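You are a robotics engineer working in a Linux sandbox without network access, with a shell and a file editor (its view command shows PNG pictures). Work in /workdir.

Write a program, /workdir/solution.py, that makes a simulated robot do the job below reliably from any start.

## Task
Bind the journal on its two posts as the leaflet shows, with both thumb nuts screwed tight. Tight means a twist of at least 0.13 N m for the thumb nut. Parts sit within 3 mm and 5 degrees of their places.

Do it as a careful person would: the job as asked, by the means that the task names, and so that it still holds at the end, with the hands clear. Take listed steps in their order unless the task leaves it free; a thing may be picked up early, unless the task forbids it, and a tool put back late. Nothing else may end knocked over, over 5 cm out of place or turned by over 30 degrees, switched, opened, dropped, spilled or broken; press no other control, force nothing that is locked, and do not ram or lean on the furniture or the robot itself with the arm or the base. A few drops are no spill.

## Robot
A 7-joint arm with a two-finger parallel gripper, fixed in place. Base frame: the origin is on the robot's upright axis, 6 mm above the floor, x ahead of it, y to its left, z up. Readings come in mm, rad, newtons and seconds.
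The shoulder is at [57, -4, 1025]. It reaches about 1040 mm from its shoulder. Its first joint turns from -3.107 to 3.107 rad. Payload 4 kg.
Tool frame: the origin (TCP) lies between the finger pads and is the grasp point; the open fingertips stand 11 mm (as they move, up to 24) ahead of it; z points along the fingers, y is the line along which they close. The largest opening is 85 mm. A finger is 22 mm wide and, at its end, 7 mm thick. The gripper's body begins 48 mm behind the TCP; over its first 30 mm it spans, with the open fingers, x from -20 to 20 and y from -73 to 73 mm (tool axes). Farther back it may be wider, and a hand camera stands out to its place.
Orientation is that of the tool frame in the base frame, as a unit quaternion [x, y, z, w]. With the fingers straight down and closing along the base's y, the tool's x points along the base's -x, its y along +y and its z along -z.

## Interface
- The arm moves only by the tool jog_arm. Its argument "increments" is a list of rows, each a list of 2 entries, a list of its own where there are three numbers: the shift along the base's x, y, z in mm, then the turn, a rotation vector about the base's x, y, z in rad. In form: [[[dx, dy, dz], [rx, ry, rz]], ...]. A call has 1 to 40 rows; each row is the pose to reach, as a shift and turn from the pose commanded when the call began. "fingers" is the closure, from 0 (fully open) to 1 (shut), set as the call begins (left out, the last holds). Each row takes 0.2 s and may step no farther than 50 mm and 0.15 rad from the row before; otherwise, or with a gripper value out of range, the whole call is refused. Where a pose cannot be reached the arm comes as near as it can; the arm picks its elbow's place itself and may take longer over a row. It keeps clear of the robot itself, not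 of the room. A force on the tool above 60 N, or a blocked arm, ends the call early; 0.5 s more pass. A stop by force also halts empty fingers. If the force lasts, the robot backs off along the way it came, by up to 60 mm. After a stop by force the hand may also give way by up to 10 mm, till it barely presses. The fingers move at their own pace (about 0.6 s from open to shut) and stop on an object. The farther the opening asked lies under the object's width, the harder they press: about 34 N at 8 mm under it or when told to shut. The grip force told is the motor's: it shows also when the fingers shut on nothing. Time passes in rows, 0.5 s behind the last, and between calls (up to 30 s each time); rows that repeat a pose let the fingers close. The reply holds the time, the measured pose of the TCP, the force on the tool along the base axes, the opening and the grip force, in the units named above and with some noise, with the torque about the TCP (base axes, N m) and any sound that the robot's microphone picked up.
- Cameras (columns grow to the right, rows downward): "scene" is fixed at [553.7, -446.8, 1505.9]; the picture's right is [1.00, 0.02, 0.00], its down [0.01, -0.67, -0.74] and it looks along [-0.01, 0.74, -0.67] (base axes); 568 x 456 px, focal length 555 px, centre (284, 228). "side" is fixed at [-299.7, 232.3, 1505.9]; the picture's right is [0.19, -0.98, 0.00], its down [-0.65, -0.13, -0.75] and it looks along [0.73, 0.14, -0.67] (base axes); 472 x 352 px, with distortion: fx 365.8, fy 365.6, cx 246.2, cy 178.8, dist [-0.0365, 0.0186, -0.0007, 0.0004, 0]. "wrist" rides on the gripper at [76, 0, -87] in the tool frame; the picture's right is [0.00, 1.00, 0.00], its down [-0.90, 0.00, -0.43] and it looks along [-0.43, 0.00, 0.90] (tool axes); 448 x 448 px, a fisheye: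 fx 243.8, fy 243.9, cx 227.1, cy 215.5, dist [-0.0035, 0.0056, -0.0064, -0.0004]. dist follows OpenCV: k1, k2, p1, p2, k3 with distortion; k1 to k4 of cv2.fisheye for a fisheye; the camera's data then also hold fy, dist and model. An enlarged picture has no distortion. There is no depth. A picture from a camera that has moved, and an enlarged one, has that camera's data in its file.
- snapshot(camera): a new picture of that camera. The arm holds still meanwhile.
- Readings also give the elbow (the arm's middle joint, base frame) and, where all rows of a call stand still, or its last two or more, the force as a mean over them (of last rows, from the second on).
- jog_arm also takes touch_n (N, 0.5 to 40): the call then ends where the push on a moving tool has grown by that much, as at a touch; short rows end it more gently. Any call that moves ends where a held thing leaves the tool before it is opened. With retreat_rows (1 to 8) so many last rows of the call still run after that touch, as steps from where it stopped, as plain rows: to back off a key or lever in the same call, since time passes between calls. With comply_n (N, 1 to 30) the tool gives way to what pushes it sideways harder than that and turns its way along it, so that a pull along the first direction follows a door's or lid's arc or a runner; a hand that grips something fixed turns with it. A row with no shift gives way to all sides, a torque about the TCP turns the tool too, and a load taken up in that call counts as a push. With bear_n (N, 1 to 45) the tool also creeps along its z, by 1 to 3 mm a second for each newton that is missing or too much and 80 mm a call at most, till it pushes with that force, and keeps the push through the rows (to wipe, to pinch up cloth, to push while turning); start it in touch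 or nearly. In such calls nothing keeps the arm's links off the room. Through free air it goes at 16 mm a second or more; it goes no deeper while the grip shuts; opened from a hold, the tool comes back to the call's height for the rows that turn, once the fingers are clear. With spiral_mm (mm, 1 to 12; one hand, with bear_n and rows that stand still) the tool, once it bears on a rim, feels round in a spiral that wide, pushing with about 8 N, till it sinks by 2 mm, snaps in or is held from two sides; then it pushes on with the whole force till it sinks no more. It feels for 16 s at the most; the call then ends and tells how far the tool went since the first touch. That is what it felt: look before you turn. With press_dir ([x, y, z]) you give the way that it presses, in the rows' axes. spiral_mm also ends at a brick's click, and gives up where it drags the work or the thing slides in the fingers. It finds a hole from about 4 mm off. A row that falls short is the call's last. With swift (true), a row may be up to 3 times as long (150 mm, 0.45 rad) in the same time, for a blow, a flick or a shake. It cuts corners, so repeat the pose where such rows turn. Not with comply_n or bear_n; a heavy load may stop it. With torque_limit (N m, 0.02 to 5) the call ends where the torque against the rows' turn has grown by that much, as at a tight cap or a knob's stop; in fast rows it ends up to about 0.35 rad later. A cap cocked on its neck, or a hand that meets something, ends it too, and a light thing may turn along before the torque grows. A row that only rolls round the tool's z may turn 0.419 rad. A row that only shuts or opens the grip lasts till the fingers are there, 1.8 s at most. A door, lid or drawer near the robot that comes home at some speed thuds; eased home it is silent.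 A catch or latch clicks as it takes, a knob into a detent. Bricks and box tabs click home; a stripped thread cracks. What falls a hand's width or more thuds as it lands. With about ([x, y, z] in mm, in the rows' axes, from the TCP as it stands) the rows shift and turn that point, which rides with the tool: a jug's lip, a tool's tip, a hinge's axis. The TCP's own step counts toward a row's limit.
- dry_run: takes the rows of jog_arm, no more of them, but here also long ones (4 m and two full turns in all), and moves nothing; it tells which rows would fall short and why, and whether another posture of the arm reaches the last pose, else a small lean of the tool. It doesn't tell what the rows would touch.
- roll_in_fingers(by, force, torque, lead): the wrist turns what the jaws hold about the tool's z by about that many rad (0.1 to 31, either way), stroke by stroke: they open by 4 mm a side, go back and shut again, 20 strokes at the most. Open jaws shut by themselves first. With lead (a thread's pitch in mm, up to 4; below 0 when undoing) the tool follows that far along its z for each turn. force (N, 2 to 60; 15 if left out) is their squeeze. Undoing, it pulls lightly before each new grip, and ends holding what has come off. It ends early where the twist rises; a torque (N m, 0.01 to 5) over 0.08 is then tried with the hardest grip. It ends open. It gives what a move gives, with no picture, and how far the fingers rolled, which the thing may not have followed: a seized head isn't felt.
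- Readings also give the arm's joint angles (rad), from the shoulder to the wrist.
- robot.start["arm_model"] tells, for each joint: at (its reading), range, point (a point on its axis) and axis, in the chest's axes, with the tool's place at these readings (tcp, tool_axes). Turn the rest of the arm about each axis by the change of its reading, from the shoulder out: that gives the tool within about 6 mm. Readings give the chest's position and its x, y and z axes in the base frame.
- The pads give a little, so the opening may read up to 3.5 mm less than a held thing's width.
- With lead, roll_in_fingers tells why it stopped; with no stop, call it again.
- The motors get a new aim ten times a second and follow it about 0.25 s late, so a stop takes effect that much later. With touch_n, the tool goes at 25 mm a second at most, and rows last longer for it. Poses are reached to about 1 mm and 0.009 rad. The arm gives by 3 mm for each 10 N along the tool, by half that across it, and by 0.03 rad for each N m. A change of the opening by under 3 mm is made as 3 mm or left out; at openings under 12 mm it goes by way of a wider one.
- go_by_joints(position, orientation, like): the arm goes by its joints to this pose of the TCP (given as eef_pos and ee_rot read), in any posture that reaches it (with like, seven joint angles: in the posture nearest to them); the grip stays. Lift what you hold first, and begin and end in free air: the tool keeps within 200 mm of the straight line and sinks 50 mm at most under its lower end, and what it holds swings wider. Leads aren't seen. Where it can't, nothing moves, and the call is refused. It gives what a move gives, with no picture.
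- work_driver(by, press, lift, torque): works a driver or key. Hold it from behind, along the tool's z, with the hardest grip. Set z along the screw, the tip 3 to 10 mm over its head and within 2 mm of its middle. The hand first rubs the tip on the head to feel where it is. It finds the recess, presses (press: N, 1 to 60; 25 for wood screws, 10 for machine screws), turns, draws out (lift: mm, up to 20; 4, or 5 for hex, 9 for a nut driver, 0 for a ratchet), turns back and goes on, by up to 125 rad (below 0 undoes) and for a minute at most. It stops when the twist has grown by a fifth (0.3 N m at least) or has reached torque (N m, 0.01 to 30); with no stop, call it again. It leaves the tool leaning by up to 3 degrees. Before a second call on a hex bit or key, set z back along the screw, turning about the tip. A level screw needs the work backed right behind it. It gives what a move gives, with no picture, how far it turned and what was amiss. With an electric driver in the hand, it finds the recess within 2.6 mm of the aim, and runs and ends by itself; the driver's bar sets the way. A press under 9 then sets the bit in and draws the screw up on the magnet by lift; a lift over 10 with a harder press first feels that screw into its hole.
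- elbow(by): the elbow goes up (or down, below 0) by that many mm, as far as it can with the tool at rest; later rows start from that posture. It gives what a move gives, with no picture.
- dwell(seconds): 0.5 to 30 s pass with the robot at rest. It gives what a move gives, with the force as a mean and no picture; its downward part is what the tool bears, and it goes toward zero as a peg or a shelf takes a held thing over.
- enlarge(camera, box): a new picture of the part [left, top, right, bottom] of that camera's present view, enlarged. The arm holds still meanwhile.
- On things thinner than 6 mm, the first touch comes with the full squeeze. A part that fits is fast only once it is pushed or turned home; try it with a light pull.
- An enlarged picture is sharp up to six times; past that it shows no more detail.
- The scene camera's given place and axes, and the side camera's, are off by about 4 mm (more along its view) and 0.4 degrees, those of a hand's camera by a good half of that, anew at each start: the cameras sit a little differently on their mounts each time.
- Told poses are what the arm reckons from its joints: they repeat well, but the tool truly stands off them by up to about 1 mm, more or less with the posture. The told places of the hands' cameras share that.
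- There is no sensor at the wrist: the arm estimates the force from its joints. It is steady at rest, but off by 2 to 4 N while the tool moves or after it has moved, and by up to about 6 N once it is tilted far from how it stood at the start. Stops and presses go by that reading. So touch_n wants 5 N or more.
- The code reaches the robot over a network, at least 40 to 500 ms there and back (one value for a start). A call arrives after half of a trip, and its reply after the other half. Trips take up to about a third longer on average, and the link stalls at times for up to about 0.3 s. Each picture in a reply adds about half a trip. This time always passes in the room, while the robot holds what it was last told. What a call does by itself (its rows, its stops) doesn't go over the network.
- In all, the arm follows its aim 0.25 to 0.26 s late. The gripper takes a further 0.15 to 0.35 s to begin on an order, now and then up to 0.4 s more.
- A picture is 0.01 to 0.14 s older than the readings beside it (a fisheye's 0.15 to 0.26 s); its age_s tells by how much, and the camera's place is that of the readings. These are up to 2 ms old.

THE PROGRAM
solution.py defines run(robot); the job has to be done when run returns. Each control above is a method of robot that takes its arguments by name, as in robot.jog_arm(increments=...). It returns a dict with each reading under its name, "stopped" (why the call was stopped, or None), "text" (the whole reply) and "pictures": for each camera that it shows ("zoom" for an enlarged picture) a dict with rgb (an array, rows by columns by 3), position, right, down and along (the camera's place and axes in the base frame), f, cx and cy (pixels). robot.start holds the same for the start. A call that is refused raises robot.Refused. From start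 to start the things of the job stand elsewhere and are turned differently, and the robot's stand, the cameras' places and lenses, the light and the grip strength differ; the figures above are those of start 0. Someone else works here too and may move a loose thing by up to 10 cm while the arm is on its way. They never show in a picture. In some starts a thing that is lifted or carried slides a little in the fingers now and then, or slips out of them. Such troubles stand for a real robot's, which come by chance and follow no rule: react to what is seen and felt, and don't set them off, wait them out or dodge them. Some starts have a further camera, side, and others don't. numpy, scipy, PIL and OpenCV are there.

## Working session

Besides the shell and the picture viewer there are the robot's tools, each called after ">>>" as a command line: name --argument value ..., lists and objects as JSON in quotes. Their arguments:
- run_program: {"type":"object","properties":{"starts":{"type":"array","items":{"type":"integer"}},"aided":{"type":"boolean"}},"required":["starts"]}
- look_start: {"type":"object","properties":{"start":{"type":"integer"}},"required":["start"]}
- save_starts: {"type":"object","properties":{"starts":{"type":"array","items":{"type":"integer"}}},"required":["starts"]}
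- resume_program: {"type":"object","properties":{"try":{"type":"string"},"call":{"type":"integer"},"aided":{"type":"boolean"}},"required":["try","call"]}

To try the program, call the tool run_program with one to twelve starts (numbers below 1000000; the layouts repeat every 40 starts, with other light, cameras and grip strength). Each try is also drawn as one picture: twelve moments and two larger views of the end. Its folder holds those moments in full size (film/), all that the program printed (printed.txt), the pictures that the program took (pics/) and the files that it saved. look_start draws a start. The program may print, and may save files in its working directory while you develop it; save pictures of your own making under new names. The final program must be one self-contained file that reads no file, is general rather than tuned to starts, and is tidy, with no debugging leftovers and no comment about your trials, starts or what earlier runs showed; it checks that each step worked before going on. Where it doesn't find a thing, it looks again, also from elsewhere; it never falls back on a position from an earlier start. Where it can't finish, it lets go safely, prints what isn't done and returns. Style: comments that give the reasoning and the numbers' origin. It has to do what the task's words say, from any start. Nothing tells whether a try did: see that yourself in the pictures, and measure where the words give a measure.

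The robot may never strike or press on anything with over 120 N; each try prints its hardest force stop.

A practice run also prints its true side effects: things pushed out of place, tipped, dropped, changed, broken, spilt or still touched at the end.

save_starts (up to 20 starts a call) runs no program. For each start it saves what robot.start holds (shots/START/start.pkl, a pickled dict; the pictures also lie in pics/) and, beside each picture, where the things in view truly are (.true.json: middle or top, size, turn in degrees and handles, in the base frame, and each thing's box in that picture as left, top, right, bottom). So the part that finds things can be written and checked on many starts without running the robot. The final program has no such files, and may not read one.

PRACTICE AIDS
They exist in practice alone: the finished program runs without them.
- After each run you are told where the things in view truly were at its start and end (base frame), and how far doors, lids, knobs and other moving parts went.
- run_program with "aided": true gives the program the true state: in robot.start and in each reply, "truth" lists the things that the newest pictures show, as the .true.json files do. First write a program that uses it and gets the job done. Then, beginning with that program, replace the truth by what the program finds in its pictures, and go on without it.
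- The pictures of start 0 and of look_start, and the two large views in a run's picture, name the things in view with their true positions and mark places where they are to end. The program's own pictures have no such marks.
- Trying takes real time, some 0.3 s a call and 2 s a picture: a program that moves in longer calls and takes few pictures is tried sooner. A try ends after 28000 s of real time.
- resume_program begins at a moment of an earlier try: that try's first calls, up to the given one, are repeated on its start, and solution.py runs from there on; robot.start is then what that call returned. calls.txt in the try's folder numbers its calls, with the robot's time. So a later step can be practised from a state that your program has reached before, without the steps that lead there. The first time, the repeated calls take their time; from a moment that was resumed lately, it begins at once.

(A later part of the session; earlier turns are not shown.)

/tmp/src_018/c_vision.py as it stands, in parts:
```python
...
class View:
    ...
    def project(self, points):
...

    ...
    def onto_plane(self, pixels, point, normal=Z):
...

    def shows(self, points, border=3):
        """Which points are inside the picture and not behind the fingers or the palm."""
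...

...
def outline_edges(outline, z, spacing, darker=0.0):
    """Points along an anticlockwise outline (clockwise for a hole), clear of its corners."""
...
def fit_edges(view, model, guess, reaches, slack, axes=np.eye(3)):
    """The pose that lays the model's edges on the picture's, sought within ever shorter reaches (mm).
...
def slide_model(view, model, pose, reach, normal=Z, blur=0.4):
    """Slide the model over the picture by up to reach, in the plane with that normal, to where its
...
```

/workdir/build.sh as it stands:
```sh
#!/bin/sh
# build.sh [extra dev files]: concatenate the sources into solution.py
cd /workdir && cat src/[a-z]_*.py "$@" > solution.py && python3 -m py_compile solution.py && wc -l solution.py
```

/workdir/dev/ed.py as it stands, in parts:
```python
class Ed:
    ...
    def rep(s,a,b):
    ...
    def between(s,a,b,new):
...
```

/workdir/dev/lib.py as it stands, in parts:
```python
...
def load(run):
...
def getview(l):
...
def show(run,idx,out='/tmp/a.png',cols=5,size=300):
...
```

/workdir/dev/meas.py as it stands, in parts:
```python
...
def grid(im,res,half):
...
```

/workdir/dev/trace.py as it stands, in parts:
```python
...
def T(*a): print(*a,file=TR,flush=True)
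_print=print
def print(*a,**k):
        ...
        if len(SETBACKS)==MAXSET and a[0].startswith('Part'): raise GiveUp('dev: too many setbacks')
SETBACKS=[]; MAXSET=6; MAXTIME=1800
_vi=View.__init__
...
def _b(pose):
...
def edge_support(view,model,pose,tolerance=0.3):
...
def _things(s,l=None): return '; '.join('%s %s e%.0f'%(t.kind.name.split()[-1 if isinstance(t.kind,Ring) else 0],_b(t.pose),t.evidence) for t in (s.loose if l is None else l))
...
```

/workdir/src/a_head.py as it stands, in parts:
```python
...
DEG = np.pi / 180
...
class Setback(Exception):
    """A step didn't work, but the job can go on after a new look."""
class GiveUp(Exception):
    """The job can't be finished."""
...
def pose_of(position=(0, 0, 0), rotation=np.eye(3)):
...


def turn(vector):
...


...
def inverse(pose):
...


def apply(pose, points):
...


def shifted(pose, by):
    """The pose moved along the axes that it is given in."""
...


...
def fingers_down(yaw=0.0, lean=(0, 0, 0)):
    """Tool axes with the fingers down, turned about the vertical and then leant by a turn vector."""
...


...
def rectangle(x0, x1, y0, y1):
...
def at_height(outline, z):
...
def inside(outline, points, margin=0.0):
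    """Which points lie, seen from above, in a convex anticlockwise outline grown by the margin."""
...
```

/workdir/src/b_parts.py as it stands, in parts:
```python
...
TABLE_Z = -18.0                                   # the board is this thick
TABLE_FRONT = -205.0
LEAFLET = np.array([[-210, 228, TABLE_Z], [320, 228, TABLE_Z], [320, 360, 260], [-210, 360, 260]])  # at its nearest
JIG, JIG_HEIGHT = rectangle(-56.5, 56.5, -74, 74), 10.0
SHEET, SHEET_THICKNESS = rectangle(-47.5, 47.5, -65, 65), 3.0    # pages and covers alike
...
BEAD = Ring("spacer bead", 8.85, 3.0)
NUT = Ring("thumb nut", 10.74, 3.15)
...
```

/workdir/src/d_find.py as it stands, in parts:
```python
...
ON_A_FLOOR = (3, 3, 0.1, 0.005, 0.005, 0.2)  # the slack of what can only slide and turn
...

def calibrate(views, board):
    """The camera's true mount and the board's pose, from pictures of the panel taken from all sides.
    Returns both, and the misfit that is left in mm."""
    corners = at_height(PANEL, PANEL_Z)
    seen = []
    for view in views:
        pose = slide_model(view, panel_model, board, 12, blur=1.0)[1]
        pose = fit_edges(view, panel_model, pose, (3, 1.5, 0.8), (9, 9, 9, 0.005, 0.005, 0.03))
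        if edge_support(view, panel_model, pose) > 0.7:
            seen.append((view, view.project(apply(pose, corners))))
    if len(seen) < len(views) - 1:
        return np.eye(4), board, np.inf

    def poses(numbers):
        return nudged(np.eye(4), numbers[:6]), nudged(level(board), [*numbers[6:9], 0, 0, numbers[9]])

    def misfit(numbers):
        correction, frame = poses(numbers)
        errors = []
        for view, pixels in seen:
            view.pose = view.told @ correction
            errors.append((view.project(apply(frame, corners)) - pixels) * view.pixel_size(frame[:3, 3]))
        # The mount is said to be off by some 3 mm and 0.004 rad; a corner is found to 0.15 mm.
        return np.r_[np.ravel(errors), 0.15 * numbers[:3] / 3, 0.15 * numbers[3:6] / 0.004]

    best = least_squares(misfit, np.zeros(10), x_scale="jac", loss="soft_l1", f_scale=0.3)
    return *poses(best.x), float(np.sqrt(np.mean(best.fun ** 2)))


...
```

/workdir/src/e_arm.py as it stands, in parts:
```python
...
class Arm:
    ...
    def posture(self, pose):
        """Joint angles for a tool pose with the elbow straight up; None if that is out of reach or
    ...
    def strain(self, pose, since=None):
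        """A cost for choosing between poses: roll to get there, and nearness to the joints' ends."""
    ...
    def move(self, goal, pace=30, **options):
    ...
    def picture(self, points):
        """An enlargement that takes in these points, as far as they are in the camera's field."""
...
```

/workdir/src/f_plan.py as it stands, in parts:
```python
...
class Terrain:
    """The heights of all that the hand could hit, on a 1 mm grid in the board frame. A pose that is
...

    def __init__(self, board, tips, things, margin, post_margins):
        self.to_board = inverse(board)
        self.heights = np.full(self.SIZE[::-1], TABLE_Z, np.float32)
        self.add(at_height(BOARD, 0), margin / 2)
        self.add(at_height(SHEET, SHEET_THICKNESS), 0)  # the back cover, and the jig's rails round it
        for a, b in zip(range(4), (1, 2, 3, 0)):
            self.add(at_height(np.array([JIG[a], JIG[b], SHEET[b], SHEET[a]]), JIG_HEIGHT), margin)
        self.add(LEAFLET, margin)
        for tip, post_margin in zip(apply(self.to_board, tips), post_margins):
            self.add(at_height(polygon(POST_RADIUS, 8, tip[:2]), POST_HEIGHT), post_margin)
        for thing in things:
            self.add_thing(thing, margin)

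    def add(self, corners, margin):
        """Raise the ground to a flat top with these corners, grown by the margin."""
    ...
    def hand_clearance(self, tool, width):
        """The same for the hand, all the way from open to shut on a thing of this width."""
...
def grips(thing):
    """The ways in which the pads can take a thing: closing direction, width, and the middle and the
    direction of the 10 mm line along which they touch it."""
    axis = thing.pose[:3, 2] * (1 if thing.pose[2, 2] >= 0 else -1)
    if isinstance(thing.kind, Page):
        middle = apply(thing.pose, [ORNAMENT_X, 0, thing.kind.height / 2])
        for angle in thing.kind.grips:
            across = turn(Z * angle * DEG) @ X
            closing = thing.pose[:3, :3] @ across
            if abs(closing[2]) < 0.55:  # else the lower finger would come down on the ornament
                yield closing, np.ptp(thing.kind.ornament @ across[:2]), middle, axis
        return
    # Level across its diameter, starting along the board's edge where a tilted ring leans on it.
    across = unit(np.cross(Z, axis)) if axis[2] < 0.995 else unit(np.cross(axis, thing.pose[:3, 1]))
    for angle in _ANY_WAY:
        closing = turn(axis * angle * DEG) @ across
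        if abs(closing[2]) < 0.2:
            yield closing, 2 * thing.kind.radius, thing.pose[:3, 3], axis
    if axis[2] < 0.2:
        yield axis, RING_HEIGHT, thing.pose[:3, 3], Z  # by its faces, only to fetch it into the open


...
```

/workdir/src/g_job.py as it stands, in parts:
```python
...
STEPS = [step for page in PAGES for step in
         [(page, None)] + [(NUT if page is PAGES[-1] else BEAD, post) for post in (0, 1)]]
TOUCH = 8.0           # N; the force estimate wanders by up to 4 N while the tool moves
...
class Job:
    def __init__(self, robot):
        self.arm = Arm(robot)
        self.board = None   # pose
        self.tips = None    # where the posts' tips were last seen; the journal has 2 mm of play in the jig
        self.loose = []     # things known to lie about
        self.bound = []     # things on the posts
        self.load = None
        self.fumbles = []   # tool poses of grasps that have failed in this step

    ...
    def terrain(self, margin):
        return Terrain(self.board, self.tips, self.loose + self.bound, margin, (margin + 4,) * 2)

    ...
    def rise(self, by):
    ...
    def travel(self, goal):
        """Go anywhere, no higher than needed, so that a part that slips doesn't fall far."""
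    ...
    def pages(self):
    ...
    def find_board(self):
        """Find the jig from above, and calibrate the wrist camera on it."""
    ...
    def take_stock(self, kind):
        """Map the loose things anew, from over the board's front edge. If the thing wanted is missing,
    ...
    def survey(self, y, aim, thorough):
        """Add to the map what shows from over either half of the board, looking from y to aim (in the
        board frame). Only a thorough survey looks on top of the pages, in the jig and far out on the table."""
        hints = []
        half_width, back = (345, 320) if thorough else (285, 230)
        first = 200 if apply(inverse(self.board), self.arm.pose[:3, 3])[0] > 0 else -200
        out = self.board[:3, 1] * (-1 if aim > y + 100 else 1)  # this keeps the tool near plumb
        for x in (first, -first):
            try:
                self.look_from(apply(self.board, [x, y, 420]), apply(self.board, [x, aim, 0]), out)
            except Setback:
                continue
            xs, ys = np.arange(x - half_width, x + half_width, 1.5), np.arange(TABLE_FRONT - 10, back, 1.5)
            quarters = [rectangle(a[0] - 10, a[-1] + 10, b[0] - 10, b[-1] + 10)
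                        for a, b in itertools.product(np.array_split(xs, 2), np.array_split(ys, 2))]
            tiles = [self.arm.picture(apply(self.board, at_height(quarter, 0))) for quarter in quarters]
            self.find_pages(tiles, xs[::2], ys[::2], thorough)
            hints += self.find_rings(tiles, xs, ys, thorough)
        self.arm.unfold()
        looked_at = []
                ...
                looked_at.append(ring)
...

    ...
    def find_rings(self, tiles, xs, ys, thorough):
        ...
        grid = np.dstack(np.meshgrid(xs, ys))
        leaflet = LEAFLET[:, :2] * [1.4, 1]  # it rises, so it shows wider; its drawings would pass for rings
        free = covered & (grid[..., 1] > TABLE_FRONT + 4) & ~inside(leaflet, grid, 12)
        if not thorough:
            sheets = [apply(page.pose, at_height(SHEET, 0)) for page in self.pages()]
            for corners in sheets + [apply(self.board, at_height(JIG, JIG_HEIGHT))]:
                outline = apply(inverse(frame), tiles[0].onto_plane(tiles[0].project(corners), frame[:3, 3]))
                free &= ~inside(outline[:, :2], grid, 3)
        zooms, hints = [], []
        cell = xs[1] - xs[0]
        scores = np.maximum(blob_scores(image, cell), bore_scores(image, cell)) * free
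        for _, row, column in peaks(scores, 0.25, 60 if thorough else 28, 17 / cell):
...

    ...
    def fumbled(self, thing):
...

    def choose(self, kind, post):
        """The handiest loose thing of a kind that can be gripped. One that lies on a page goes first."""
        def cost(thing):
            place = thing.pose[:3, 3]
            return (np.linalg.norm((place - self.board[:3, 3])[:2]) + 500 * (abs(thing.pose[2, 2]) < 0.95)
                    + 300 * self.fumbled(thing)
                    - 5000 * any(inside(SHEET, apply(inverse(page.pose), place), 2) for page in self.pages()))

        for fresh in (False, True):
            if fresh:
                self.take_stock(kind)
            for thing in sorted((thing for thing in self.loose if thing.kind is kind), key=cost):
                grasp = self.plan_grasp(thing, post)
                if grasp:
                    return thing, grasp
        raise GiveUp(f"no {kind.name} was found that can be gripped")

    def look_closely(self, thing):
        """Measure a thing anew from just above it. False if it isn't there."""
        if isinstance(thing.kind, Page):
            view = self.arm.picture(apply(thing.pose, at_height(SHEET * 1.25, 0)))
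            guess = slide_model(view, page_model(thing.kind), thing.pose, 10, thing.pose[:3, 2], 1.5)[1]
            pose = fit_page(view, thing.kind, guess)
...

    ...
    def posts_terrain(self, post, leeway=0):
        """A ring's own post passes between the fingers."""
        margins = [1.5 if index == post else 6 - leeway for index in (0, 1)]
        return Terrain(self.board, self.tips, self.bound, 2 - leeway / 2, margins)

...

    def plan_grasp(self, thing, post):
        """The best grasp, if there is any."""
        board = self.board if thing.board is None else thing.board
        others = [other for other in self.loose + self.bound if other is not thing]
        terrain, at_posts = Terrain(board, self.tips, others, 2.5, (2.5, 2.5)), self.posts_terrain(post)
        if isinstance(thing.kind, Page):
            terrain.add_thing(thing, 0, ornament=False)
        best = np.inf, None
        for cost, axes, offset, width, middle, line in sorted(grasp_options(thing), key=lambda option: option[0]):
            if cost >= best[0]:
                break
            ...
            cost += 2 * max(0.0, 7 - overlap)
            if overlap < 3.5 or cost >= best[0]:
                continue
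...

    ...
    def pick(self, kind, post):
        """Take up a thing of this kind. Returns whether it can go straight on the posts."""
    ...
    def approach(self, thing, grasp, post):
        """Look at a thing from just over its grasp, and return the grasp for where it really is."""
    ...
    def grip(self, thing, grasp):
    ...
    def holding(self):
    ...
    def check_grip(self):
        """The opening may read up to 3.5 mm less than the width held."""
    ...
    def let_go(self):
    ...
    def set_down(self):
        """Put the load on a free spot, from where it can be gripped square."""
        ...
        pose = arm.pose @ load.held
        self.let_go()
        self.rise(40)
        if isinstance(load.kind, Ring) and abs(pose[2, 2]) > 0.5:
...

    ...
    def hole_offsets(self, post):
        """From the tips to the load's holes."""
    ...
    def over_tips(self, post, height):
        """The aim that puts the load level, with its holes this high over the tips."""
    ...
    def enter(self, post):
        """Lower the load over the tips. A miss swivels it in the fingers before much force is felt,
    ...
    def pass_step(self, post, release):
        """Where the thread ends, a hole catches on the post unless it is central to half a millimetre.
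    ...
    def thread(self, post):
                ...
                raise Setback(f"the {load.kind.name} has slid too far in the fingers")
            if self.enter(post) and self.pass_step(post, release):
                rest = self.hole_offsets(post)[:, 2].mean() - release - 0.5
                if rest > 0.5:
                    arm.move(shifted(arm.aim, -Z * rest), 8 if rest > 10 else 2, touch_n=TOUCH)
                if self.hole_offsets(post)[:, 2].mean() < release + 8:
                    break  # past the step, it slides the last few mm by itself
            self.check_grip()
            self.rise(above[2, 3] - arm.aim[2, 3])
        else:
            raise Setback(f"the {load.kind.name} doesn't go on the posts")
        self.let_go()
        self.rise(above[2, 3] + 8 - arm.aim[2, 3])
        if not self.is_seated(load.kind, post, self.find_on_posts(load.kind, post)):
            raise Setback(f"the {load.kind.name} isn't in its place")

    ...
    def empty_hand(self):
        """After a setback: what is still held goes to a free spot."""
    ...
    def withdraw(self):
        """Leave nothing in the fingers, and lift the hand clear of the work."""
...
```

```bash
cd /workdir && cat dev/ed.py | head -30 && python3 - <<'E'
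from dev.ed import Ed
with Ed('src/b_parts.py') as e:
    e.rep('''LEAFLET = np.array([[-210, 228, TABLE_Z], [320, 228, TABLE_Z], [320, 360, 260], [-210, 360, 260]])  # at its nearest
''','''LEAFLET, LEAFLET_SLOPE = rectangle(-213, 213, 0, 320), pose_of(rotation=turn(X * 60 * DEG))
BEHIND_MAT = apply(shifted(LEAFLET_SLOPE, [0, 228, TABLE_Z]), at_height(LEAFLET * [1.5, 1], 0))  # it stands in there
''')
with Ed('src/d_find.py') as e:
    e.rep('''def calibrate(views, board):''','''def find_leaflet(view, board):
    """The leaflet's corners in the board frame, by its foot and its sides; None if they don't show.
    The search keeps behind the cutting mat, whose edge would pass for the foot."""
    edges = outline_edges(LEAFLET, 0, 6)
    edges = edges[edges[:, 1] < 150]
    edges[:, :3], edges[:, 3:6] = apply(LEAFLET_SLOPE, edges[:, :3]), apply(LEAFLET_SLOPE, edges[:, 3:6])

    def model(_eye):
        return edges

    guesses = [board @ pose_of([x, 270, TABLE_Z], turn(Z * yaw * DEG)) for x in (-60, 0, 60) for yaw in range(-16, 17, 2)]
    pose = max((slide_model(view, model, guess, 35, blur=3) for guess in guesses), key=lambda trial: trial[0])[1]
    pose = fit_edges(view, model, pose, (8, 5, 3), (9, 9, *ON_A_FLOOR[2:]))
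    if edge_support(view, model, pose, 2) * view.shows(apply(pose, edges[:, :3])).mean() < 0.85:
        return None
    return apply(inverse(board) @ pose @ LEAFLET_SLOPE, at_height(LEAFLET, 0))


def calibrate(views, board):''')
E
python3 - <<'E'
from dev.lib import *
for st in (81,83,85,88,90,92,96,99):
    d=load(f'029_start{st}')
    for l in d['log']:
        if 'leaf' in l['tag']:
            t=time.time(); c=find_leaflet(getview(l),d['B']); print(st,l['tag'],None if c is None else c[:2,:2].ravel().round(),round(time.time()-t,2))
E
```

```text
class Ed:
    def __init__(s,p): s.p=p; s.s=open(p).read()
    def __enter__(s): return s
    def __exit__(s,*a):
        if a[0] is None: open(s.p,'w').write(s.s)
    def rep(s,a,b):
        assert s.s.count(a)==1,(s.s.count(a),a)
        s.s=s.s.replace(a,b)
    def between(s,a,b,new):
        i=s.s.index(a); j=s.s.index(b,i) if b else len(s.s); s.s=s.s[:i]+new+s.s[j:]
81 leaf-135_200 [-177.  312.  243.  243.] 0.12
81 leaf-135_-200 [-171.  313.  249.  244.] 0.11
81 leaf-290_200 None 0.03
81 leaf-290_-200 None 0.03
81 leaf110_200 [-177.  310.  243.  241.] 0.12
81 leaf110_-200 None 0.11
83 leaf-135_200 [-166.  238.  251.  327.] 0.12
83 leaf-135_-200 [-159.  236.  257.  328.] 0.1
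83 leaf-290_200 None 0.07
83 leaf-290_-200 None 0.06
83 leaf110_200 None 0.11
83 leaf110_-200 None 0.11
85 leaf-135_200 [-183.  257.  243.  242.] 0.12
85 leaf-135_-200 None 0.1
85 leaf-290_200 None 0.06
85 leaf-290_-200 None 0.05
85 leaf110_200 None 0.11
85 leaf110_-200 None 0.11
88 leaf-135_200 [-151.  286.  273.  255.] 0.12
88 leaf-135_-200 [-147.  284.  278.  255.] 0.11
88 leaf-290_200 None 0.06
88 leaf-290_-200 None 0.06
88 leaf110_200 [-151.  283.  274.  253.] 0.12
88 leaf110_-200 [-146.  282.  279.  252.] 0.11
90 leaf-135_200 [-180.  257.  246.  255.] 0.12
90 leaf-135_-200 [-174.  259.  252.  254.] 0.11
90 leaf-290_200 None 0.07
90 leaf-290_-200 None 0.06
90 leaf110_200 [-186.  256.  240.  248.] 0.11
90 leaf110_-200 [-175.  255.  251.  252.] 0.11
92 leaf-135_200 [-205.  267.  220.  252.] 0.12
92 leaf-135_-200 [-199.  265.  227.  250.] 0.11
92 leaf-290_200 None 0.04
92 leaf-290_-200 None 0.04
92 leaf110_200 [-206.  265.  220.  250.] 0.12
92 leaf110_-200 [-199.  264.  226.  248.] 0.11
96 leaf-135_200 [-169.  242.  252.  306.] 0.12
96 leaf-135_-200 [-163.  244.  258.  305.] 0.11
96 leaf-290_200 None 0.07
96 leaf-290_-200 None 0.06
96 leaf110_200 [-175.  242.  247.  298.] 0.12
96 leaf110_-200 [-164.  239.  258.  301.] 0.11
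99 leaf-135_200 [-271.  268.  155.  273.] 0.12
99 leaf-135_-200 None 0.1
99 leaf-290_200 None 0.06
99 leaf-290_-200 None 0.06
99 leaf110_200 [-272.  264.  154.  269.] 0.11
99 leaf110_-200 None 0.1
```

```bash
cd /workdir && python3 - <<'E'
from dev.ed import Ed
with Ed('src/f_plan.py') as e:
    e.rep('''    def __init__(self, board, tips, things, margin, post_margins):''','''    def __init__(self, board, leaflet, tips, things, margin, post_margins):''')
    e.rep('''        self.add(LEAFLET, margin)
''','''        self.add(leaflet - Y * (margin + 4), margin + 4)  # it is found to about 4 mm
''')
with Ed('src/g_job.py') as e:
    e.rep('''        self.board = None   # pose
''','''        self.board = None   # pose
        self.leaflet = BEHIND_MAT  # its corners in the board frame, once it has been seen
''')
    e.rep('''Terrain(self.board, self.tips, self.loose + self.bound''','''Terrain(self.board, self.leaflet, self.tips, self.loose + self.bound''')
    e.rep('''Terrain(self.board, self.tips, self.bound,''','''Terrain(self.board, self.leaflet, self.tips, self.bound,''')
    e.rep('''                continue
            xs, ys = np.arange(x - half_width''','''                continue
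            if self.leaflet is BEHIND_MAT:
                corners = find_leaflet(self.arm.picture(apply(self.board, BEHIND_MAT * [1, 1, 0.4])), self.board)
                self.leaflet = BEHIND_MAT if corners is None else corners
            xs, ys = np.arange(x - half_width''')
    e.between('''        leaflet = LEAFLET[:, :2] * [1.4, 1]''','''        zooms, hints = [], []''','''        free = covered & (grid[..., 1] > TABLE_FRONT + 4)
        skipped = [apply(self.board, self.leaflet)]  # its drawings would pass for rings
        if not thorough:
            skipped += [apply(page.pose, at_height(SHEET, 0)) for page in self.pages()]
            skipped += [apply(self.board, at_height(JIG, JIG_HEIGHT))]
        for corners in skipped:
            outline = apply(inverse(frame), tiles[0].onto_plane(tiles[0].project(corners), frame[:3, 3]))
            free &= ~inside(outline[:, :2], grid, 3)
''')
    e.between('''    def choose(self, kind, post):''','''    def look_closely''','''    def choose(self, kind, post):
        """The handiest loose thing of a kind that can be gripped. One that lies on a page goes first,
        and nothing is put on the posts while one lies astray on the journal."""
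        def lies_on(thing, pages):
            return any(inside(SHEET, apply(inverse(page.pose), thing.pose[:3, 3]), 2)
                       for page in pages if isinstance(page.kind, Page))

        def cost(thing):
            return (np.linalg.norm((thing.pose - self.board)[:2, 3]) + 500 * (abs(thing.pose[2, 2]) < 0.95)
                    + 300 * self.fumbled(thing) - 5000 * lies_on(thing, self.loose))

        for fresh in (False, True):
            if fresh:
                self.take_stock(kind)
            things = sorted((thing for thing in self.loose if thing.kind is kind), key=cost)
            for thing in [thing for thing in things if lies_on(thing, self.bound)] or things:
                grasp = self.plan_grasp(thing, post)
                if grasp:
                    return thing, grasp
        raise GiveUp(f"no {kind.name} was found that can be gripped")

''')
    e.between('''    def plan_grasp(self, thing, post):''','''        if isinstance(thing.kind, Page):
            terrain.add_thing''','''    def plan_grasp(self, thing, post):
        """The best grasp, if there is any. In a tight place, less room and a smaller hold have to do."""
        return self.best_grasp(thing, post, 2.5, 3.5) or self.best_grasp(thing, post, 1.0, 1.5)

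    def best_grasp(self, thing, post, margin, least_overlap):
        board = self.board if thing.board is None else thing.board
        others = [other for other in self.loose + self.bound if other is not thing]
        terrain = Terrain(board, self.leaflet, self.tips, others, margin, (margin, margin))
        at_posts = self.posts_terrain(post)
''')
    e.rep('''            if overlap < 3.5 or cost''','''            if overlap < least_overlap or cost''')
    e.between('''            if self.enter(post) and self.pass_step(post, release):''','''        self.let_go()
        self.rise(above[2, 3] + 8''','''            if self.enter(post) and self.pass_step(post, release):
                break
            self.check_grip()
            self.rise(above[2, 3] - arm.aim[2, 3])
        else:
            raise Setback(f"the {load.kind.name} doesn't go on the posts")
        # From here there is no way back: a hole that is pulled up jams and lifts the journal out of the jig.
        for _ in range(3):
            rest = self.hole_offsets(post)[:, 2].mean() - release - 0.5
            if rest > 0.5:
                arm.move(self.over_tips(post, release + 0.5), 8 if rest > 10 else 2, touch_n=TOUCH)
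            if self.hole_offsets(post)[:, 2].mean() < release + 8 or not self.holding():
                break  # it slides the last few mm by itself
''')
E
grep -n "LEAFLET\|Terrain(" src/*.py dev/*.py | cut -c1-140; time OMP_NUM_THREADS=1 timeout 550 python3 -m dev.p5 2 5
```

```text
src/b_parts.py:9:LEAFLET, LEAFLET_SLOPE = rectangle(-213, 213, 0, 320), pose_of(rotation=turn(X * 60 * DEG))
src/b_parts.py:10:BEHIND_MAT = apply(shifted(LEAFLET_SLOPE, [0, 228, TABLE_Z]), at_height(LEAFLET * [1.5, 1], 0))  # it stands in there
src/d_find.py:95:    edges = outline_edges(LEAFLET, 0, 6)
src/d_find.py:97:    edges[:, :3], edges[:, 3:6] = apply(LEAFLET_SLOPE, edges[:, :3]), apply(LEAFLET_SLOPE, edges[:, 3:6])
src/d_find.py:107:    return apply(inverse(board) @ pose @ LEAFLET_SLOPE, at_height(LEAFLET, 0))
src/g_job.py:51:        return Terrain(self.board, self.leaflet, self.tips, self.loose + self.bound, margin, (margin + 4,) * 2)
src/g_job.py:337:        return Terrain(self.board, self.leaflet, self.tips, self.bound, 2 - leeway / 2, margins)
src/g_job.py:373:        terrain = Terrain(board, self.leaflet, self.tips, others, margin, (margin, margin))
dev/e12.py:11:            STACK.append('leaf%d_%d'%(y,x)); j.arm.picture(apply(j.board,LEAFLET)); STACK.pop()
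dev/p1.py:14:    terrain=Terrain(j.board,j.bound,2.5); k=0
                         |  .......................
 .....................   |  .......................
 .....................   |  .......................
     .................   |  .    ..................
     .................   |       ..................
      ................   |        .................
      ................   |        .................
     .................   |  .    .......oo..o......
 . ...................   |  .. ......           ...
 ............   o.....   |  .........           ...
 ..........        ...   |  .........           ...
 .........          ..   |  .........           ...
 ........           ..   |  .........           ...
 .......             .   |  .........           ...
 ooo....             .   |  .........           ...
 ooo.ooo                 |  .........           ...
 ooo.o.o                 |  .........           ...
 ......o             .   |  .........           ...
 .......             .   |  .........           ...
 .......             .   |  ......ooo           ...
 ........           ..   |  ......ooo           ...
 .........         ...   |  .....oooo           ...
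 .  ........      ....   |  ..  .o.oo           ...
      ................   |        .o.           ...
       ...............   |         oo           ...
       ...............   |         ...ooooo........
       ...............   |         o.ooo...........
       ...............   |         oo..............
       ...............   |         ................
      ................   |        .................
     .................   |  .    ..................
                         |  .......................
real	2m41.520s
user	5m1.988s
sys	0m13.649s
```

```bash
cd /workdir && python3 - <<'E'
from dev.ed import Ed
with Ed('src/g_job.py') as e:
    e.rep('''arm.move(self.over_tips(post, release + 0.5), 8 if''','''arm.move(shifted(arm.aim, -Z * rest), 8 if''')
E
cat dev/mkresume.py; cat dev/e10.py; grep -n "DROP\|^!!" runs/028_start44/trace.txt | head -5; sed -n 28,40p runs/028_start44/trace.txt | cut -c1-200;  grep -n -A3 -B1 "DROP" runs/028_start48/trace.txt | tail -6 | cut -c1-200
```

```text
# hook that goes on with the job from a moment of an earlier try: RUN N_BOUND [N_STEPS]
import sys,pickle,numpy as np
run,n=sys.argv[1],int(sys.argv[2]); m=int(sys.argv[3]) if len(sys.argv)>3 else 18
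d=pickle.load(open(f'/workdir/runs/{run}/log.pkl','rb'))
open('/workdir/dev/e9.py','w').write(f'''
MAXTIME=5000
def _run(robot):
    robot.start['pictures']=robot.snapshot(camera='wrist')['pictures']
    job=Job(robot); JOB[0]=job
    job.set_board(np.array({d['B'].tolist()})); job.arm.correction=np.array({d['correction'].tolist()})
    for k,p in STEPS[:{n}]: job.bound.append(Thing(k,job.seat(k,p)))
    try:
        job.arm.set_opening(45); job.rise(60)
        for k,p in STEPS[{n}:{n+m}]: job.add(k,p)
    except GiveUp as r: _print('gave up',r)
    job.withdraw()
''')


# ---- experiment: let a page go beside or over the posts, as a slip would, and go on
import random as _rnd
MAXTIME=1500; MAXSET=12
_lu=Job.line_up; DROPS=[]
def line_up(s,post):
    if post is None and len(DROPS)<3:
        r=_rnd.Random(int(s.board[0,3]*7)+len(DROPS)); DROPS.append(1)
        a,d=r.uniform(0,6.28),r.uniform(5,90)
        s.measure_load(); s.go(shifted(s.over_tips(post,HOVER+4),[d*np.cos(a),d*np.sin(a),0]),15)
        T('DROP at',_b(s.arm.pose@s.load.held)); s.let_go(); raise Setback('dev drop')
    return _lu(s,post)
Job.line_up=line_up
def _run(robot):
    job=Job(robot)
    try:
        job.find_board()
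        k=PAGES[int(job.board[1,3])%6]; rest=list(STEPS); rest.remove((k,None)); STEPS[:]=[(k,None)]+rest
        job.add(k,None)
    except GiveUp as r: _print('gave up',r)
    job.withdraw()
13:DROP at [ 4.4 -1.6 89.6] y-0 t0.2
14:!! Part 1: dev drop.
52:DROP at [-41.8  35.6  91.8] y15 t0.5
53:!! Part 3: dev drop.
66:!! Part 3: there is no room to grip the spacer bead.
measure_load[c125 v86 0.0s] [ 9.09 -2.79 25.07] sk1.6 sup0.78 part [-1.3 -0.2 87.3] y0 t0.2 F[1.8 1.6 0.3]
measure_load[c127 v87 0.1s] [ 9.47 -2.73 24.67] sk1.6 sup0.76 part [ 0.  -0.2 77.2] y0 t0.2 F[ 1.8  1.2 -0.1]
measure_load[c129 v88 0.1s] [ 8.94 -2.64 24.95] sk1.4 sup0.76 part [-1.  -0.1 68.5] y-0 t0.7 F[ 0.1  1.9 -0.2]
find_on_posts[c133 v89 0.1s] [-0.5 -0.6  5.9] y-0 t0.5 sup0.38
add[c133 v89 23.2s] ==== 1 teal page done at 206 s, wall 219
plan_grasp[c133 v89 0.2s] [  34.2 -118.9   25.9] y135 t0.1 held [-0.   0.  20.9] sk0.0 direct True
look_closely[c136 v90 0.1s] spacer bead [  33.4 -118.     5. ] y-0 t0.2 e64 sup0.38 
plan_grasp[c136 v90 0.2s] [  33.3 -117.9   25.9] y120 t0.2 held [ 0.01 -0.   20.91] sk0.0 direct True
measure_load[c141 v91 0.0s] [-0.14 -0.11 21.25] sk1.3 sup0.91 part [  33.3 -118.3   34.8] y-0 t1.0 F[ 2.2 -0.3 -0.9]
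pick[c141 v91 0.6s] open 17.5 q[-0.45  1.7   0.26]
find_tips[c143 v92 0.0s] True [-36.36 -42.23] sup1.00 
measure_load[c144 v93 0.0s] [-0.55  0.06 21.  ] sk0.7 sup0.81 part [ 15.8 -89.7  97. ] y15 t0.9 F[ 1.6  0.2 -0.2]
measure_load[c146 v94 0.0s] [-0.44  0.14 21.  ] sk0.7 sup0.79 part [-36.5 -42.2  90. ] y15 t0.2 F[0.7 2.2 1.2]
--
368-measure_load[c870 v472 0.0s] [-0.49  0.42 20.4 ] sk1.2 sup0.98 part [ 20.4 -11.8  97.3] y30 t0.6 F[-0.6  0.7  0.3]
369:DROP at [-23.5  74.8  92.2] y30 t0.3
370-!! Part 18: dev drop.
371-find_on_posts[c877 v473 0.0s] None sup0.16
372-find_on_posts[c880 v474 0.0s] None sup0.24
```

```bash
cd /workdir && sed -n 50,56p runs/028_start44/trace.txt | cut -c1-120; sed -n 163,172p runs/028_start44/calls.txt; sed -n 869,877p runs/028_start48/calls.txt; ./build.sh dev/trace.py && timeout 500 python3 dev/mock.py | tail -3; python3 dev/mkresume.py 028_start44 2 2 && ./build.sh dev/trace.py dev/e9.py
```

```text
find_tips[c163 v100 0.0s] True [-36.35  41.8 ] sup1.00 
measure_load[c164 v101 0.0s] [-0.65 -0.29 21.38] sk0.9 sup0.84 part [-19.  -29.   96.6] y15 t0.5 F[0.8 0.5 0.9]
DROP at [-41.8  35.6  91.8] y15 t0.5
!! Part 3: dev drop.
find_on_posts[c170 v102 0.0s] None sup0.26
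find_on_posts[c173 v103 0.0s] None sup0.38
find_rings[c199 v128 8.2s] hints 
163 257.2 s enlarge
164 257.9 s enlarge
165 260.3 s jog_arm
166 262.2 s jog_arm
167 263.6 s jog_arm
168 266.0 s jog_arm
169 268.4 s jog_arm
170 268.9 s enlarge
171 271.3 s jog_arm
172 274.6 s go_by_joints
869 1282.8 s enlarge
870 1283.1 s enlarge
871 1285.6 s jog_arm
872 1287.3 s jog_arm
873 1288.4 s jog_arm
874 1290.9 s jog_arm
875 1294.1 s go_by_joints
876 1296.2 s jog_arm
877 1296.3 s enlarge
1918 solution.py
The journal is bound and both nuts are tight.
1036.6000000000004 [('teal', 6), ('brown', 19), ('yellow', 32), ('pink', 45), ('blue', 58), ('front', 71), ('spacer', 37), ('spacer', 37), ('spacer', 50), ('spacer', 24), ('spacer', 50), ('spacer', 11), ('spacer', 63), ('spacer', 11), ('spacer', 24), ('spacer', 63), ('thumb', 76), ('thumb', 76)]
1930 solution.py
```

>>> resume_program --try "028_start44" --call 167

```text
start 44: the program ran to its end; ended at 577 s after 184 calls; force stops 0; side effects: none; picture: runs/030_start44/film.png
truly, at the start (base frame, mm): teal journal page middle [772.0, 206.0, 759.0], turned 139.0 degrees; spacer bead middle [656.0, 232.0, 757.0], turned 30.0 degrees; spacer bead middle [534.0, 128.0, 757.0], turned 115.0 degrees; brown journal page middle [226.0, 524.0, 759.0], turned 58.0 degrees; spacer bead middle [369.0, 286.0, 739.0], turned 159.0 degrees; spacer bead middle [546.0, 92.0, 739.0], turned 110.0 degrees; yellow journal page middle [444.0, 571.0, 759.0], turned -46.0 degrees; spacer bead middle [489.0, 206.0, 757.0], turned 20.0 degrees; spacer bead middle [595.0, 179.0, 757.0], turned 16.0 degrees; pink journal page middle [694.0, 40.0, 757.0], turned -29.0 degrees; spacer bead middle [607.0, 319.0, 757.0], turned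 -44.0 degrees; spacer bead middle [516.0, 249.0, 757.0], turned 175.0 degrees; blue journal page middle [357.0, 667.0, 759.0], turned -47.0 degrees; spacer bead middle [438.0, 289.0, 757.0], turned -124.0 degrees; spacer bead middle [651.0, 387.0, 757.0], turned 132.0 degrees; front cover middle [346.0, 432.0, 758.0], turned 119.0 degrees
truly, at the end (base frame, mm): teal journal page middle [501.0, 394.0, 762.0], turned -48.0 degrees; spacer bead middle [656.0, 232.0, 757.0], turned 30.0 degrees; spacer bead middle [534.0, 128.0, 757.0], turned 115.0 degrees; brown journal page middle [501.0, 394.0, 775.0], turned -48.0 degrees; spacer bead middle [369.0, 286.0, 739.0], turned 159.0 degrees; spacer bead middle [546.0, 92.0, 739.0], turned 110.0 degrees; yellow journal page middle [444.0, 571.0, 759.0], turned -46.0 degrees; spacer bead middle [489.0, 206.0, 757.0], turned 20.0 degrees; spacer bead middle [595.0, 179.0, 757.0], turned 16.0 degrees; pink journal page middle [694.0, 40.0, 757.0], turned -29.0 degrees; spacer bead middle [508.0, 449.0, 763.0], turned -157.0 degrees; spacer bead middle [516.0, 249.0, 757.0], turned 175.0 degrees; blue journal page middle [357.0, 667.0, 759.0], turned -47.0 degrees; spacer bead middle [446.0, 392.0, 763.0], turned -108.0 degrees; spacer bead middle [651.0, 387.0, 757.0], turned 132.0 degrees; front cover middle [346.0, 432.0, 758.0], turned 119.0 degrees
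```

```bash
cd /workdir && grep -v "^find_rings" runs/030_start44/trace.txt | head -24 | cut -c1-150; python3 dev/mkresume.py 028_start48 17 1 && ./build.sh dev/trace.py dev/e9.py
```

```text
look_closely[c56 v45 1.3s] spacer bead [243.  246.3  -9.1] y173 t90.0 e16 sup0.42 NOT THERE
look_closely[c59 v47 1.3s] spacer bead [243.  246.3  -9.1] y173 t90.0 e16 sup0.42 NOT THERE
survey[c59 v47 21.8s] False 8 beads 2 nuts: brown [-283.4 -115.1    1.1] y105 t1.4 e0; blue [-299.9   77.7    3.1] y1 t0.4 e0; front [-133.7  -88.8   
survey[c108 v92 19.0s] True 9 beads 2 nuts: brown [-283.4 -115.1    1.1] y105 t1.4 e0; blue [-299.9   77.7    3.1] y1 t0.4 e0; front [-133.7  -88.8   
take_stock[c108 v92 40.8s] 9 beads 2 nuts 6 pages
plan_grasp[c108 v92 0.6s] [-42.9  29.4  37.2] y-129 t28.5 held [ 8.55 -0.65 24.09] sk31.3 direct False
look_closely[c112 v93 0.6s] spacer bead [-41.5  31.1  12.1] y29 t7.2 e43 sup0.42 
plan_grasp[c112 v93 0.7s] [-39.6  29.2  36.9] y74 t22.1 held [-7.6   0.74 23.84] sk21.0 direct False
look_closely[c118 v95 4.1s] spacer bead [-41.5  31.1  12.1] y29 t7.2 e43 sup0.42 NOT THERE
look_closely[c123 v96 0.5s] spacer bead [-41.5  31.1  12.1] y-59 t7.7 e45 sup0.42 
plan_grasp[c123 v96 0.9s] [-39.2  27.9  34.5] y87 t7.7 held [ 3.    0.56 22.51] sk0.0 direct True
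look_closely[c128 v98 3.5s] spacer bead [-41.5  31.1  12.1] y-59 t7.7 e45 sup0.42 NOT THERE
look_closely[c132 v99 0.5s] spacer bead [-41.6  31.2  12.1] y30 t7.7 e41 sup0.42 
plan_grasp[c132 v99 1.0s] [-39.   23.2  34.9] y91 t7.7 held [ 8.    0.61 22.92] sk0.0 direct True
measure_load[c139 v100 0.1s] [ 7.85 -0.16 23.43] sk0.9 sup0.31 part [-41.9  31.1  41.4] y30 t8.2 F[ 2.   0.9 -0.4]
pick[c139 v100 53.8s] open 17.1 q[-0.43  1.11 -0.14]
find_tips[c143 v101 0.0s] True [-36.41  41.97] sup1.00 
measure_load[c144 v102 0.0s] [ 8.05 -0.15 23.53] sk1.0 sup0.92 part [-19.1 -13.2  96.8] y45 t0.3 F[ 2.5  1.6 -0.6]
measure_load[c146 v103 0.0s] [ 8.1  -0.06 23.35] sk0.9 sup0.83 part [-36.4  41.7  90.4] y45 t1.0 F[1.3 1.6 0. ]
measure_load[c148 v104 0.0s] [ 8.33  0.08 23.26] sk0.8 sup0.95 part [-36.3  42.3  78.9] y45 t0.4 F[2.9 1.9 0.1]
  call 149 jog_arm {'touch_n': 6} eef_pos: [504.8, 442.6, 851.4] | contact_force: [1.2, 1.7, -1.0] | moment: [-0.26, 0.04, -0.05] | opening: 17.1 | st
measure_load[c150 v105 0.0s] [ 8.38 -0.01 23.47] sk1.0 sup0.83 part [-37.1  42.2  75.7] y45 t0.5 F[ 1.2  1.7 -1. ]
find_tips[c151 v106 0.0s] True [-36.57  42.38] sup0.69 off [ -0.42   0.48 -10.  ]
measure_load[c153 v107 0.0s] [ 8.24 -0.18 23.3 ] sk0.8 sup0.88 part [-36.4  41.9  70.8] y45 t0.1 F[ 1.6 -0.8  0.7]
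1930 solution.py
```

>>> resume_program --try "028_start48" --call 873

```text
start 48: the program ran to its end; ended at 1428 s after 82 calls; force stops 0; side effects: none; picture: runs/031_start48/film.png
truly, at the start (base frame, mm): teal journal page middle [608.0, -305.0, 759.0], turned -32.0 degrees; spacer bead middle [277.0, 75.0, 740.0], turned -57.0 degrees; spacer bead middle [387.0, -57.0, 758.0], turned 31.0 degrees; brown journal page middle [328.0, 412.0, 759.0], turned 53.0 degrees; spacer bead middle [493.0, -160.0, 758.0], turned 145.0 degrees; spacer bead middle [318.0, -26.0, 758.0], turned 101.0 degrees; yellow journal page middle [532.0, 234.0, 759.0], turned -83.0 degrees; spacer bead middle [345.0, -122.0, 758.0], turned -94.0 degrees; spacer bead middle [611.0, -157.0, 758.0], turned 120.0 degrees; pink journal page middle [400.0, -280.0, 759.0], turned -52.0 degrees; spacer bead middle [486.0, -54.0, 758.0], turned 64.0 degrees; spacer bead middle [482.0, -107.0, 758.0], turned 35.0 degrees; blue journal page middle [520.0, 363.0, 759.0], turned -84.0 degrees; spacer bead middle [306.0, -74.0, 740.0], turned 136.0 degrees; spacer bead middle [583.0, -38.0, 758.0], turned 95.0 degrees; front cover middle [322.0, 209.0, 759.0], turned 176.0 degrees
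truly, at the end (base frame, mm): teal journal page middle [470.0, 56.0, 762.0], turned -85.0 degrees; spacer bead middle [277.0, 75.0, 740.0], turned -57.0 degrees; spacer bead middle [509.0, 95.0, 764.0], turned 63.0 degrees; brown journal page middle [470.0, 56.0, 775.0], turned -85.0 degrees; spacer bead middle [493.0, -160.0, 758.0], turned 145.0 degrees; spacer bead middle [408.0, 188.0, 761.0], turned 59.0 degrees; yellow journal page middle [529.0, 246.0, 759.0], turned -85.0 degrees; spacer bead middle [429.0, 150.0, 758.0], turned 42.0 degrees; spacer bead middle [611.0, -157.0, 758.0], turned 120.0 degrees; pink journal page middle [400.0, -280.0, 759.0], turned -52.0 degrees; spacer bead middle [425.0, 88.0, 764.0], turned 76.0 degrees; spacer bead middle [482.0, -107.0, 758.0], turned 35.0 degrees; blue journal page middle [520.0, 363.0, 759.0], turned -84.0 degrees; spacer bead middle [381.0, 60.0, 761.0], turned 99.0 degrees; spacer bead middle [583.0, -38.0, 758.0], turned 95.0 degrees; front cover middle [322.0, 209.0, 759.0], turned 176.0 degrees
```

```bash
cd /workdir && cat > dev/e13.py <<'E'


# ---- experiment: leave a ring at the leaflet's foot, then find and fetch it
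import random as _rnd
MAXSET=12
def _run(robot):
    j=Job(robot); JOB[0]=j; j.find_board(); j.take_stock(BEAD)
    r=_rnd.Random(int(j.board[0,3])); T('leaflet',j.leaflet[:2,:2].ravel())
    STEPS[:]=[s for s in STEPS if s[0] is BEAD]+[s for s in STEPS if s[0] is NUT]
    for gap in (12,24):
        while not j.pick(BEAD,0): j.set_down()
        best=[]
        for _ in range(40):
            u=r.uniform(0,1); p=j.leaflet[0]*u+j.leaflet[1]*(1-u)+[0,-gap,12]
            for yaw in range(0,360,30):
                axes=fingers_down(yaw*DEG); tool=pose_of(apply(j.board,p)-axes@j.load.held[:3,3],axes)
                if j.arm.strain(shifted(tool,Z*60))<20 and j.arm.posture(tool) is not None and Terrain(j.board,j.leaflet+Y*6,j.tips,j.loose,0,(1,1)).hand_clearance(tool,17.7)>0: best.append(tool)
            if best: break
        if not best: _print('no place'); j.set_down(); continue
        j.travel(shifted(best[0],Z*50)); j.arm.move(best[0],8,touch_n=8); T('LEFT at',_b(j.arm.pose@j.load.held)); j.let_go(); j.rise(60)
        j.take_stock(BEAD)
        far=[t for t in j.loose if t.kind is BEAD and apply(inverse(j.board),t.pose[:3,3])[1]>205]
        _print('gap',gap,p.round(),'found',_things(j,far))
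        if far:
            g=j.plan_grasp(far[0],0)
            try:
                j.grip(far[0],j.approach(far[0],g,0)); j.set_down(); _print('fetched')
            except Exception as e: _print('failed',repr(e)); j.empty_hand()
    j.withdraw()
E
./build.sh dev/trace.py dev/e13.py
```

```text
1947 solution.py
```

>>> run_program --starts '[88,96,99]'

```text
start 88: the program ran to its end; ended at 337 s after 251 calls; force stops 0; side effects: none; picture: runs/032_start88/film.png
truly, at the start (base frame, mm): teal journal page middle [608.0, -305.0, 759.0], turned -32.0 degrees; spacer bead middle [277.0, 75.0, 740.0], turned -57.0 degrees; spacer bead middle [387.0, -57.0, 758.0], turned 31.0 degrees; brown journal page middle [328.0, 412.0, 759.0], turned 53.0 degrees; spacer bead middle [493.0, -160.0, 758.0], turned 145.0 degrees; spacer bead middle [318.0, -26.0, 758.0], turned 101.0 degrees; yellow journal page middle [532.0, 234.0, 759.0], turned -83.0 degrees; spacer bead middle [345.0, -122.0, 758.0], turned -94.0 degrees; spacer bead middle [611.0, -157.0, 758.0], turned 120.0 degrees; pink journal page middle [400.0, -280.0, 759.0], turned -52.0 degrees; spacer bead middle [486.0, -54.0, 758.0], turned 64.0 degrees; spacer bead middle [482.0, -107.0, 758.0], turned 35.0 degrees; blue journal page middle [520.0, 363.0, 759.0], turned -84.0 degrees; spacer bead middle [306.0, -74.0, 740.0], turned 136.0 degrees; spacer bead middle [583.0, -38.0, 758.0], turned 95.0 degrees; front cover middle [322.0, 209.0, 759.0], turned 176.0 degrees
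truly, at the end (base frame, mm): teal journal page middle [608.0, -305.0, 759.0], turned -32.0 degrees; spacer bead middle [277.0, 75.0, 740.0], turned -57.0 degrees; spacer bead middle [540.0, -56.0, 758.0], turned -84.0 degrees; brown journal page middle [328.0, 412.0, 759.0], turned 53.0 degrees; spacer bead middle [493.0, -160.0, 758.0], turned 145.0 degrees; spacer bead middle [318.0, -26.0, 758.0], turned 101.0 degrees; yellow journal page middle [532.0, 234.0, 759.0], turned -83.0 degrees; spacer bead middle [345.0, -122.0, 758.0], turned -94.0 degrees; spacer bead middle [611.0, -157.0, 758.0], turned 120.0 degrees; pink journal page middle [400.0, -280.0, 759.0], turned -52.0 degrees; spacer bead middle [545.0, -116.0, 758.0], turned -177.0 degrees; spacer bead middle [482.0, -107.0, 758.0], turned 35.0 degrees; blue journal page middle [520.0, 363.0, 759.0], turned -84.0 degrees; spacer bead middle [306.0, -74.0, 740.0], turned 136.0 degrees; spacer bead middle [583.0, -38.0, 758.0], turned 95.0 degrees; front cover middle [322.0, 209.0, 759.0], turned 176.0 degrees
gap 12 [160. 251.  -6.] found bead [159.1 253.2 -13. ] y0 t0.2 e62
fetched
gap 24 [146. 240.  -6.] found bead [144.8 241.4 -13. ] y0 t0.2 e67
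fetched

start 96: the program ran to its end; ended at 240 s after 194 calls; force stops 0; side effects: none; picture: runs/032_start96/film.png
truly, at the start (base frame, mm): teal journal page middle [757.0, 84.0, 758.0], turned 136.0 degrees; spacer bead middle [546.0, 187.0, 759.0], turned -165.0 degrees; spacer bead middle [511.0, 109.0, 759.0], turned 87.0 degrees; brown journal page middle [138.0, 466.0, 760.0], turned 50.0 degrees; spacer bead middle [447.0, 136.0, 759.0], turned -20.0 degrees; spacer bead middle [307.0, 205.0, 759.0], turned 107.0 degrees; yellow journal page middle [366.0, 483.0, 760.0], turned -47.0 degrees; spacer bead middle [407.0, 94.0, 759.0], turned -156.0 degrees; spacer bead middle [459.0, 31.0, 759.0], turned 140.0 degrees; pink journal page middle [586.0, 22.0, 760.0], turned -132.0 degrees; spacer bead middle [510.0, 204.0, 759.0], turned 144.0 degrees; spacer bead middle [375.0, 194.0, 759.0], turned 46.0 degrees; blue journal page middle [281.0, 581.0, 760.0], turned -48.0 degrees; spacer bead middle [360.0, 131.0, 759.0], turned 159.0 degrees; spacer bead middle [538.0, 238.0, 759.0], turned -112.0 degrees; front cover middle [250.0, 382.0, 760.0], turned -51.0 degrees
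truly, at the end (base frame, mm): teal journal page middle [757.0, 84.0, 758.0], turned 136.0 degrees; spacer bead middle [546.0, 187.0, 759.0], turned -165.0 degrees; spacer bead middle [511.0, 109.0, 759.0], turned 87.0 degrees; brown journal page middle [138.0, 466.0, 760.0], turned 50.0 degrees; spacer bead middle [447.0, 136.0, 759.0], turned -20.0 degrees; spacer bead middle [307.0, 205.0, 759.0], turned 107.0 degrees; yellow journal page middle [366.0, 483.0, 760.0], turned -47.0 degrees; spacer bead middle [407.0, 94.0, 759.0], turned -156.0 degrees; spacer bead middle [459.0, 31.0, 759.0], turned 140.0 degrees; pink journal page middle [586.0, 22.0, 760.0], turned -132.0 degrees; spacer bead middle [488.0, 224.0, 759.0], turned 37.0 degrees; spacer bead middle [556.0, 282.0, 759.0], turned -100.0 degrees; blue journal page middle [281.0, 581.0, 760.0], turned -48.0 degrees; spacer bead middle [360.0, 131.0, 759.0], turned 159.0 degrees; spacer bead middle [538.0, 238.0, 759.0], turned -112.0 degrees; front cover middle [250.0, 382.0, 760.0], turned -51.0 degrees
gap 12 [-78. 243.  -6.] found bead [-77.9 245.8 -12.9] y-0 t0.4 e67
fetched
gap 24 [-134.  223.   -5.] found bead [-133.9  224.3  -13. ] y0 t0.3 e67
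fetched

start 99: the program ran to its end; ended at 326 s after 253 calls; force stops 0; side effects: none; picture: runs/032_start99/film.png
truly, at the start (base frame, mm): teal journal page middle [592.0, -348.0, 765.0], turned -71.0 degrees; spacer bead middle [346.0, 55.0, 764.0], turned -167.0 degrees; spacer bead middle [316.0, -65.0, 764.0], turned 100.0 degrees; brown journal page middle [316.0, 378.0, 764.0], turned 159.0 degrees; spacer bead middle [280.0, 28.0, 746.0], turned -51.0 degrees; spacer bead middle [327.0, 18.0, 764.0], turned 6.0 degrees; yellow journal page middle [523.0, 171.0, 765.0], turned -86.0 degrees; spacer bead middle [335.0, -29.0, 764.0], turned -79.0 degrees; spacer bead middle [442.0, -185.0, 764.0], turned -91.0 degrees; pink journal page middle [387.0, -305.0, 765.0], turned -91.0 degrees; spacer bead middle [491.0, -106.0, 764.0], turned 92.0 degrees; spacer bead middle [655.0, -221.0, 746.0], turned 82.0 degrees; blue journal page middle [518.0, 300.0, 765.0], turned -87.0 degrees; spacer bead middle [527.0, -225.0, 764.0], turned 123.0 degrees; spacer bead middle [504.0, -138.0, 764.0], turned 110.0 degrees; front cover middle [342.0, 147.0, 765.0], turned 102.0 degrees
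truly, at the end (base frame, mm): teal journal page middle [592.0, -348.0, 765.0], turned -71.0 degrees; spacer bead middle [411.0, 327.0, 764.0], turned 0.0 degrees; spacer bead middle [316.0, -65.0, 764.0], turned 100.0 degrees; brown journal page middle [316.0, 378.0, 764.0], turned 159.0 degrees; spacer bead middle [280.0, 28.0, 746.0], turned -51.0 degrees; spacer bead middle [327.0, 18.0, 764.0], turned 6.0 degrees; yellow journal page middle [523.0, 171.0, 765.0], turned -86.0 degrees; spacer bead middle [335.0, -29.0, 764.0], turned -79.0 degrees; spacer bead middle [442.0, -185.0, 764.0], turned -91.0 degrees; pink journal page middle [387.0, -305.0, 765.0], turned -91.0 degrees; spacer bead middle [544.0, -104.0, 764.0], turned -30.0 degrees; spacer bead middle [655.0, -221.0, 746.0], turned 82.0 degrees; blue journal page middle [518.0, 300.0, 765.0], turned -87.0 degrees; spacer bead middle [527.0, -225.0, 764.0], turned 123.0 degrees; spacer bead middle [504.0, -138.0, 764.0], turned 110.0 degrees; front cover middle [342.0, 147.0, 765.0], turned 102.0 degrees
gap 12 [-124.  258.   -6.] found bead [-124.7  257.1  -13. ] y-0 t0.2 e57
fetched
gap 24 [-161.  245.   -6.] found bead [-158.6  244.3  -13. ] y0 t0.3 e50
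fetched
```

```bash
cd /workdir && sed -i 's/MAXSET=6; MAXTIME=1800/MAXSET=14; MAXTIME=3000/' dev/trace.py && ./build.sh dev/trace.py
```

```text
1918 solution.py
```

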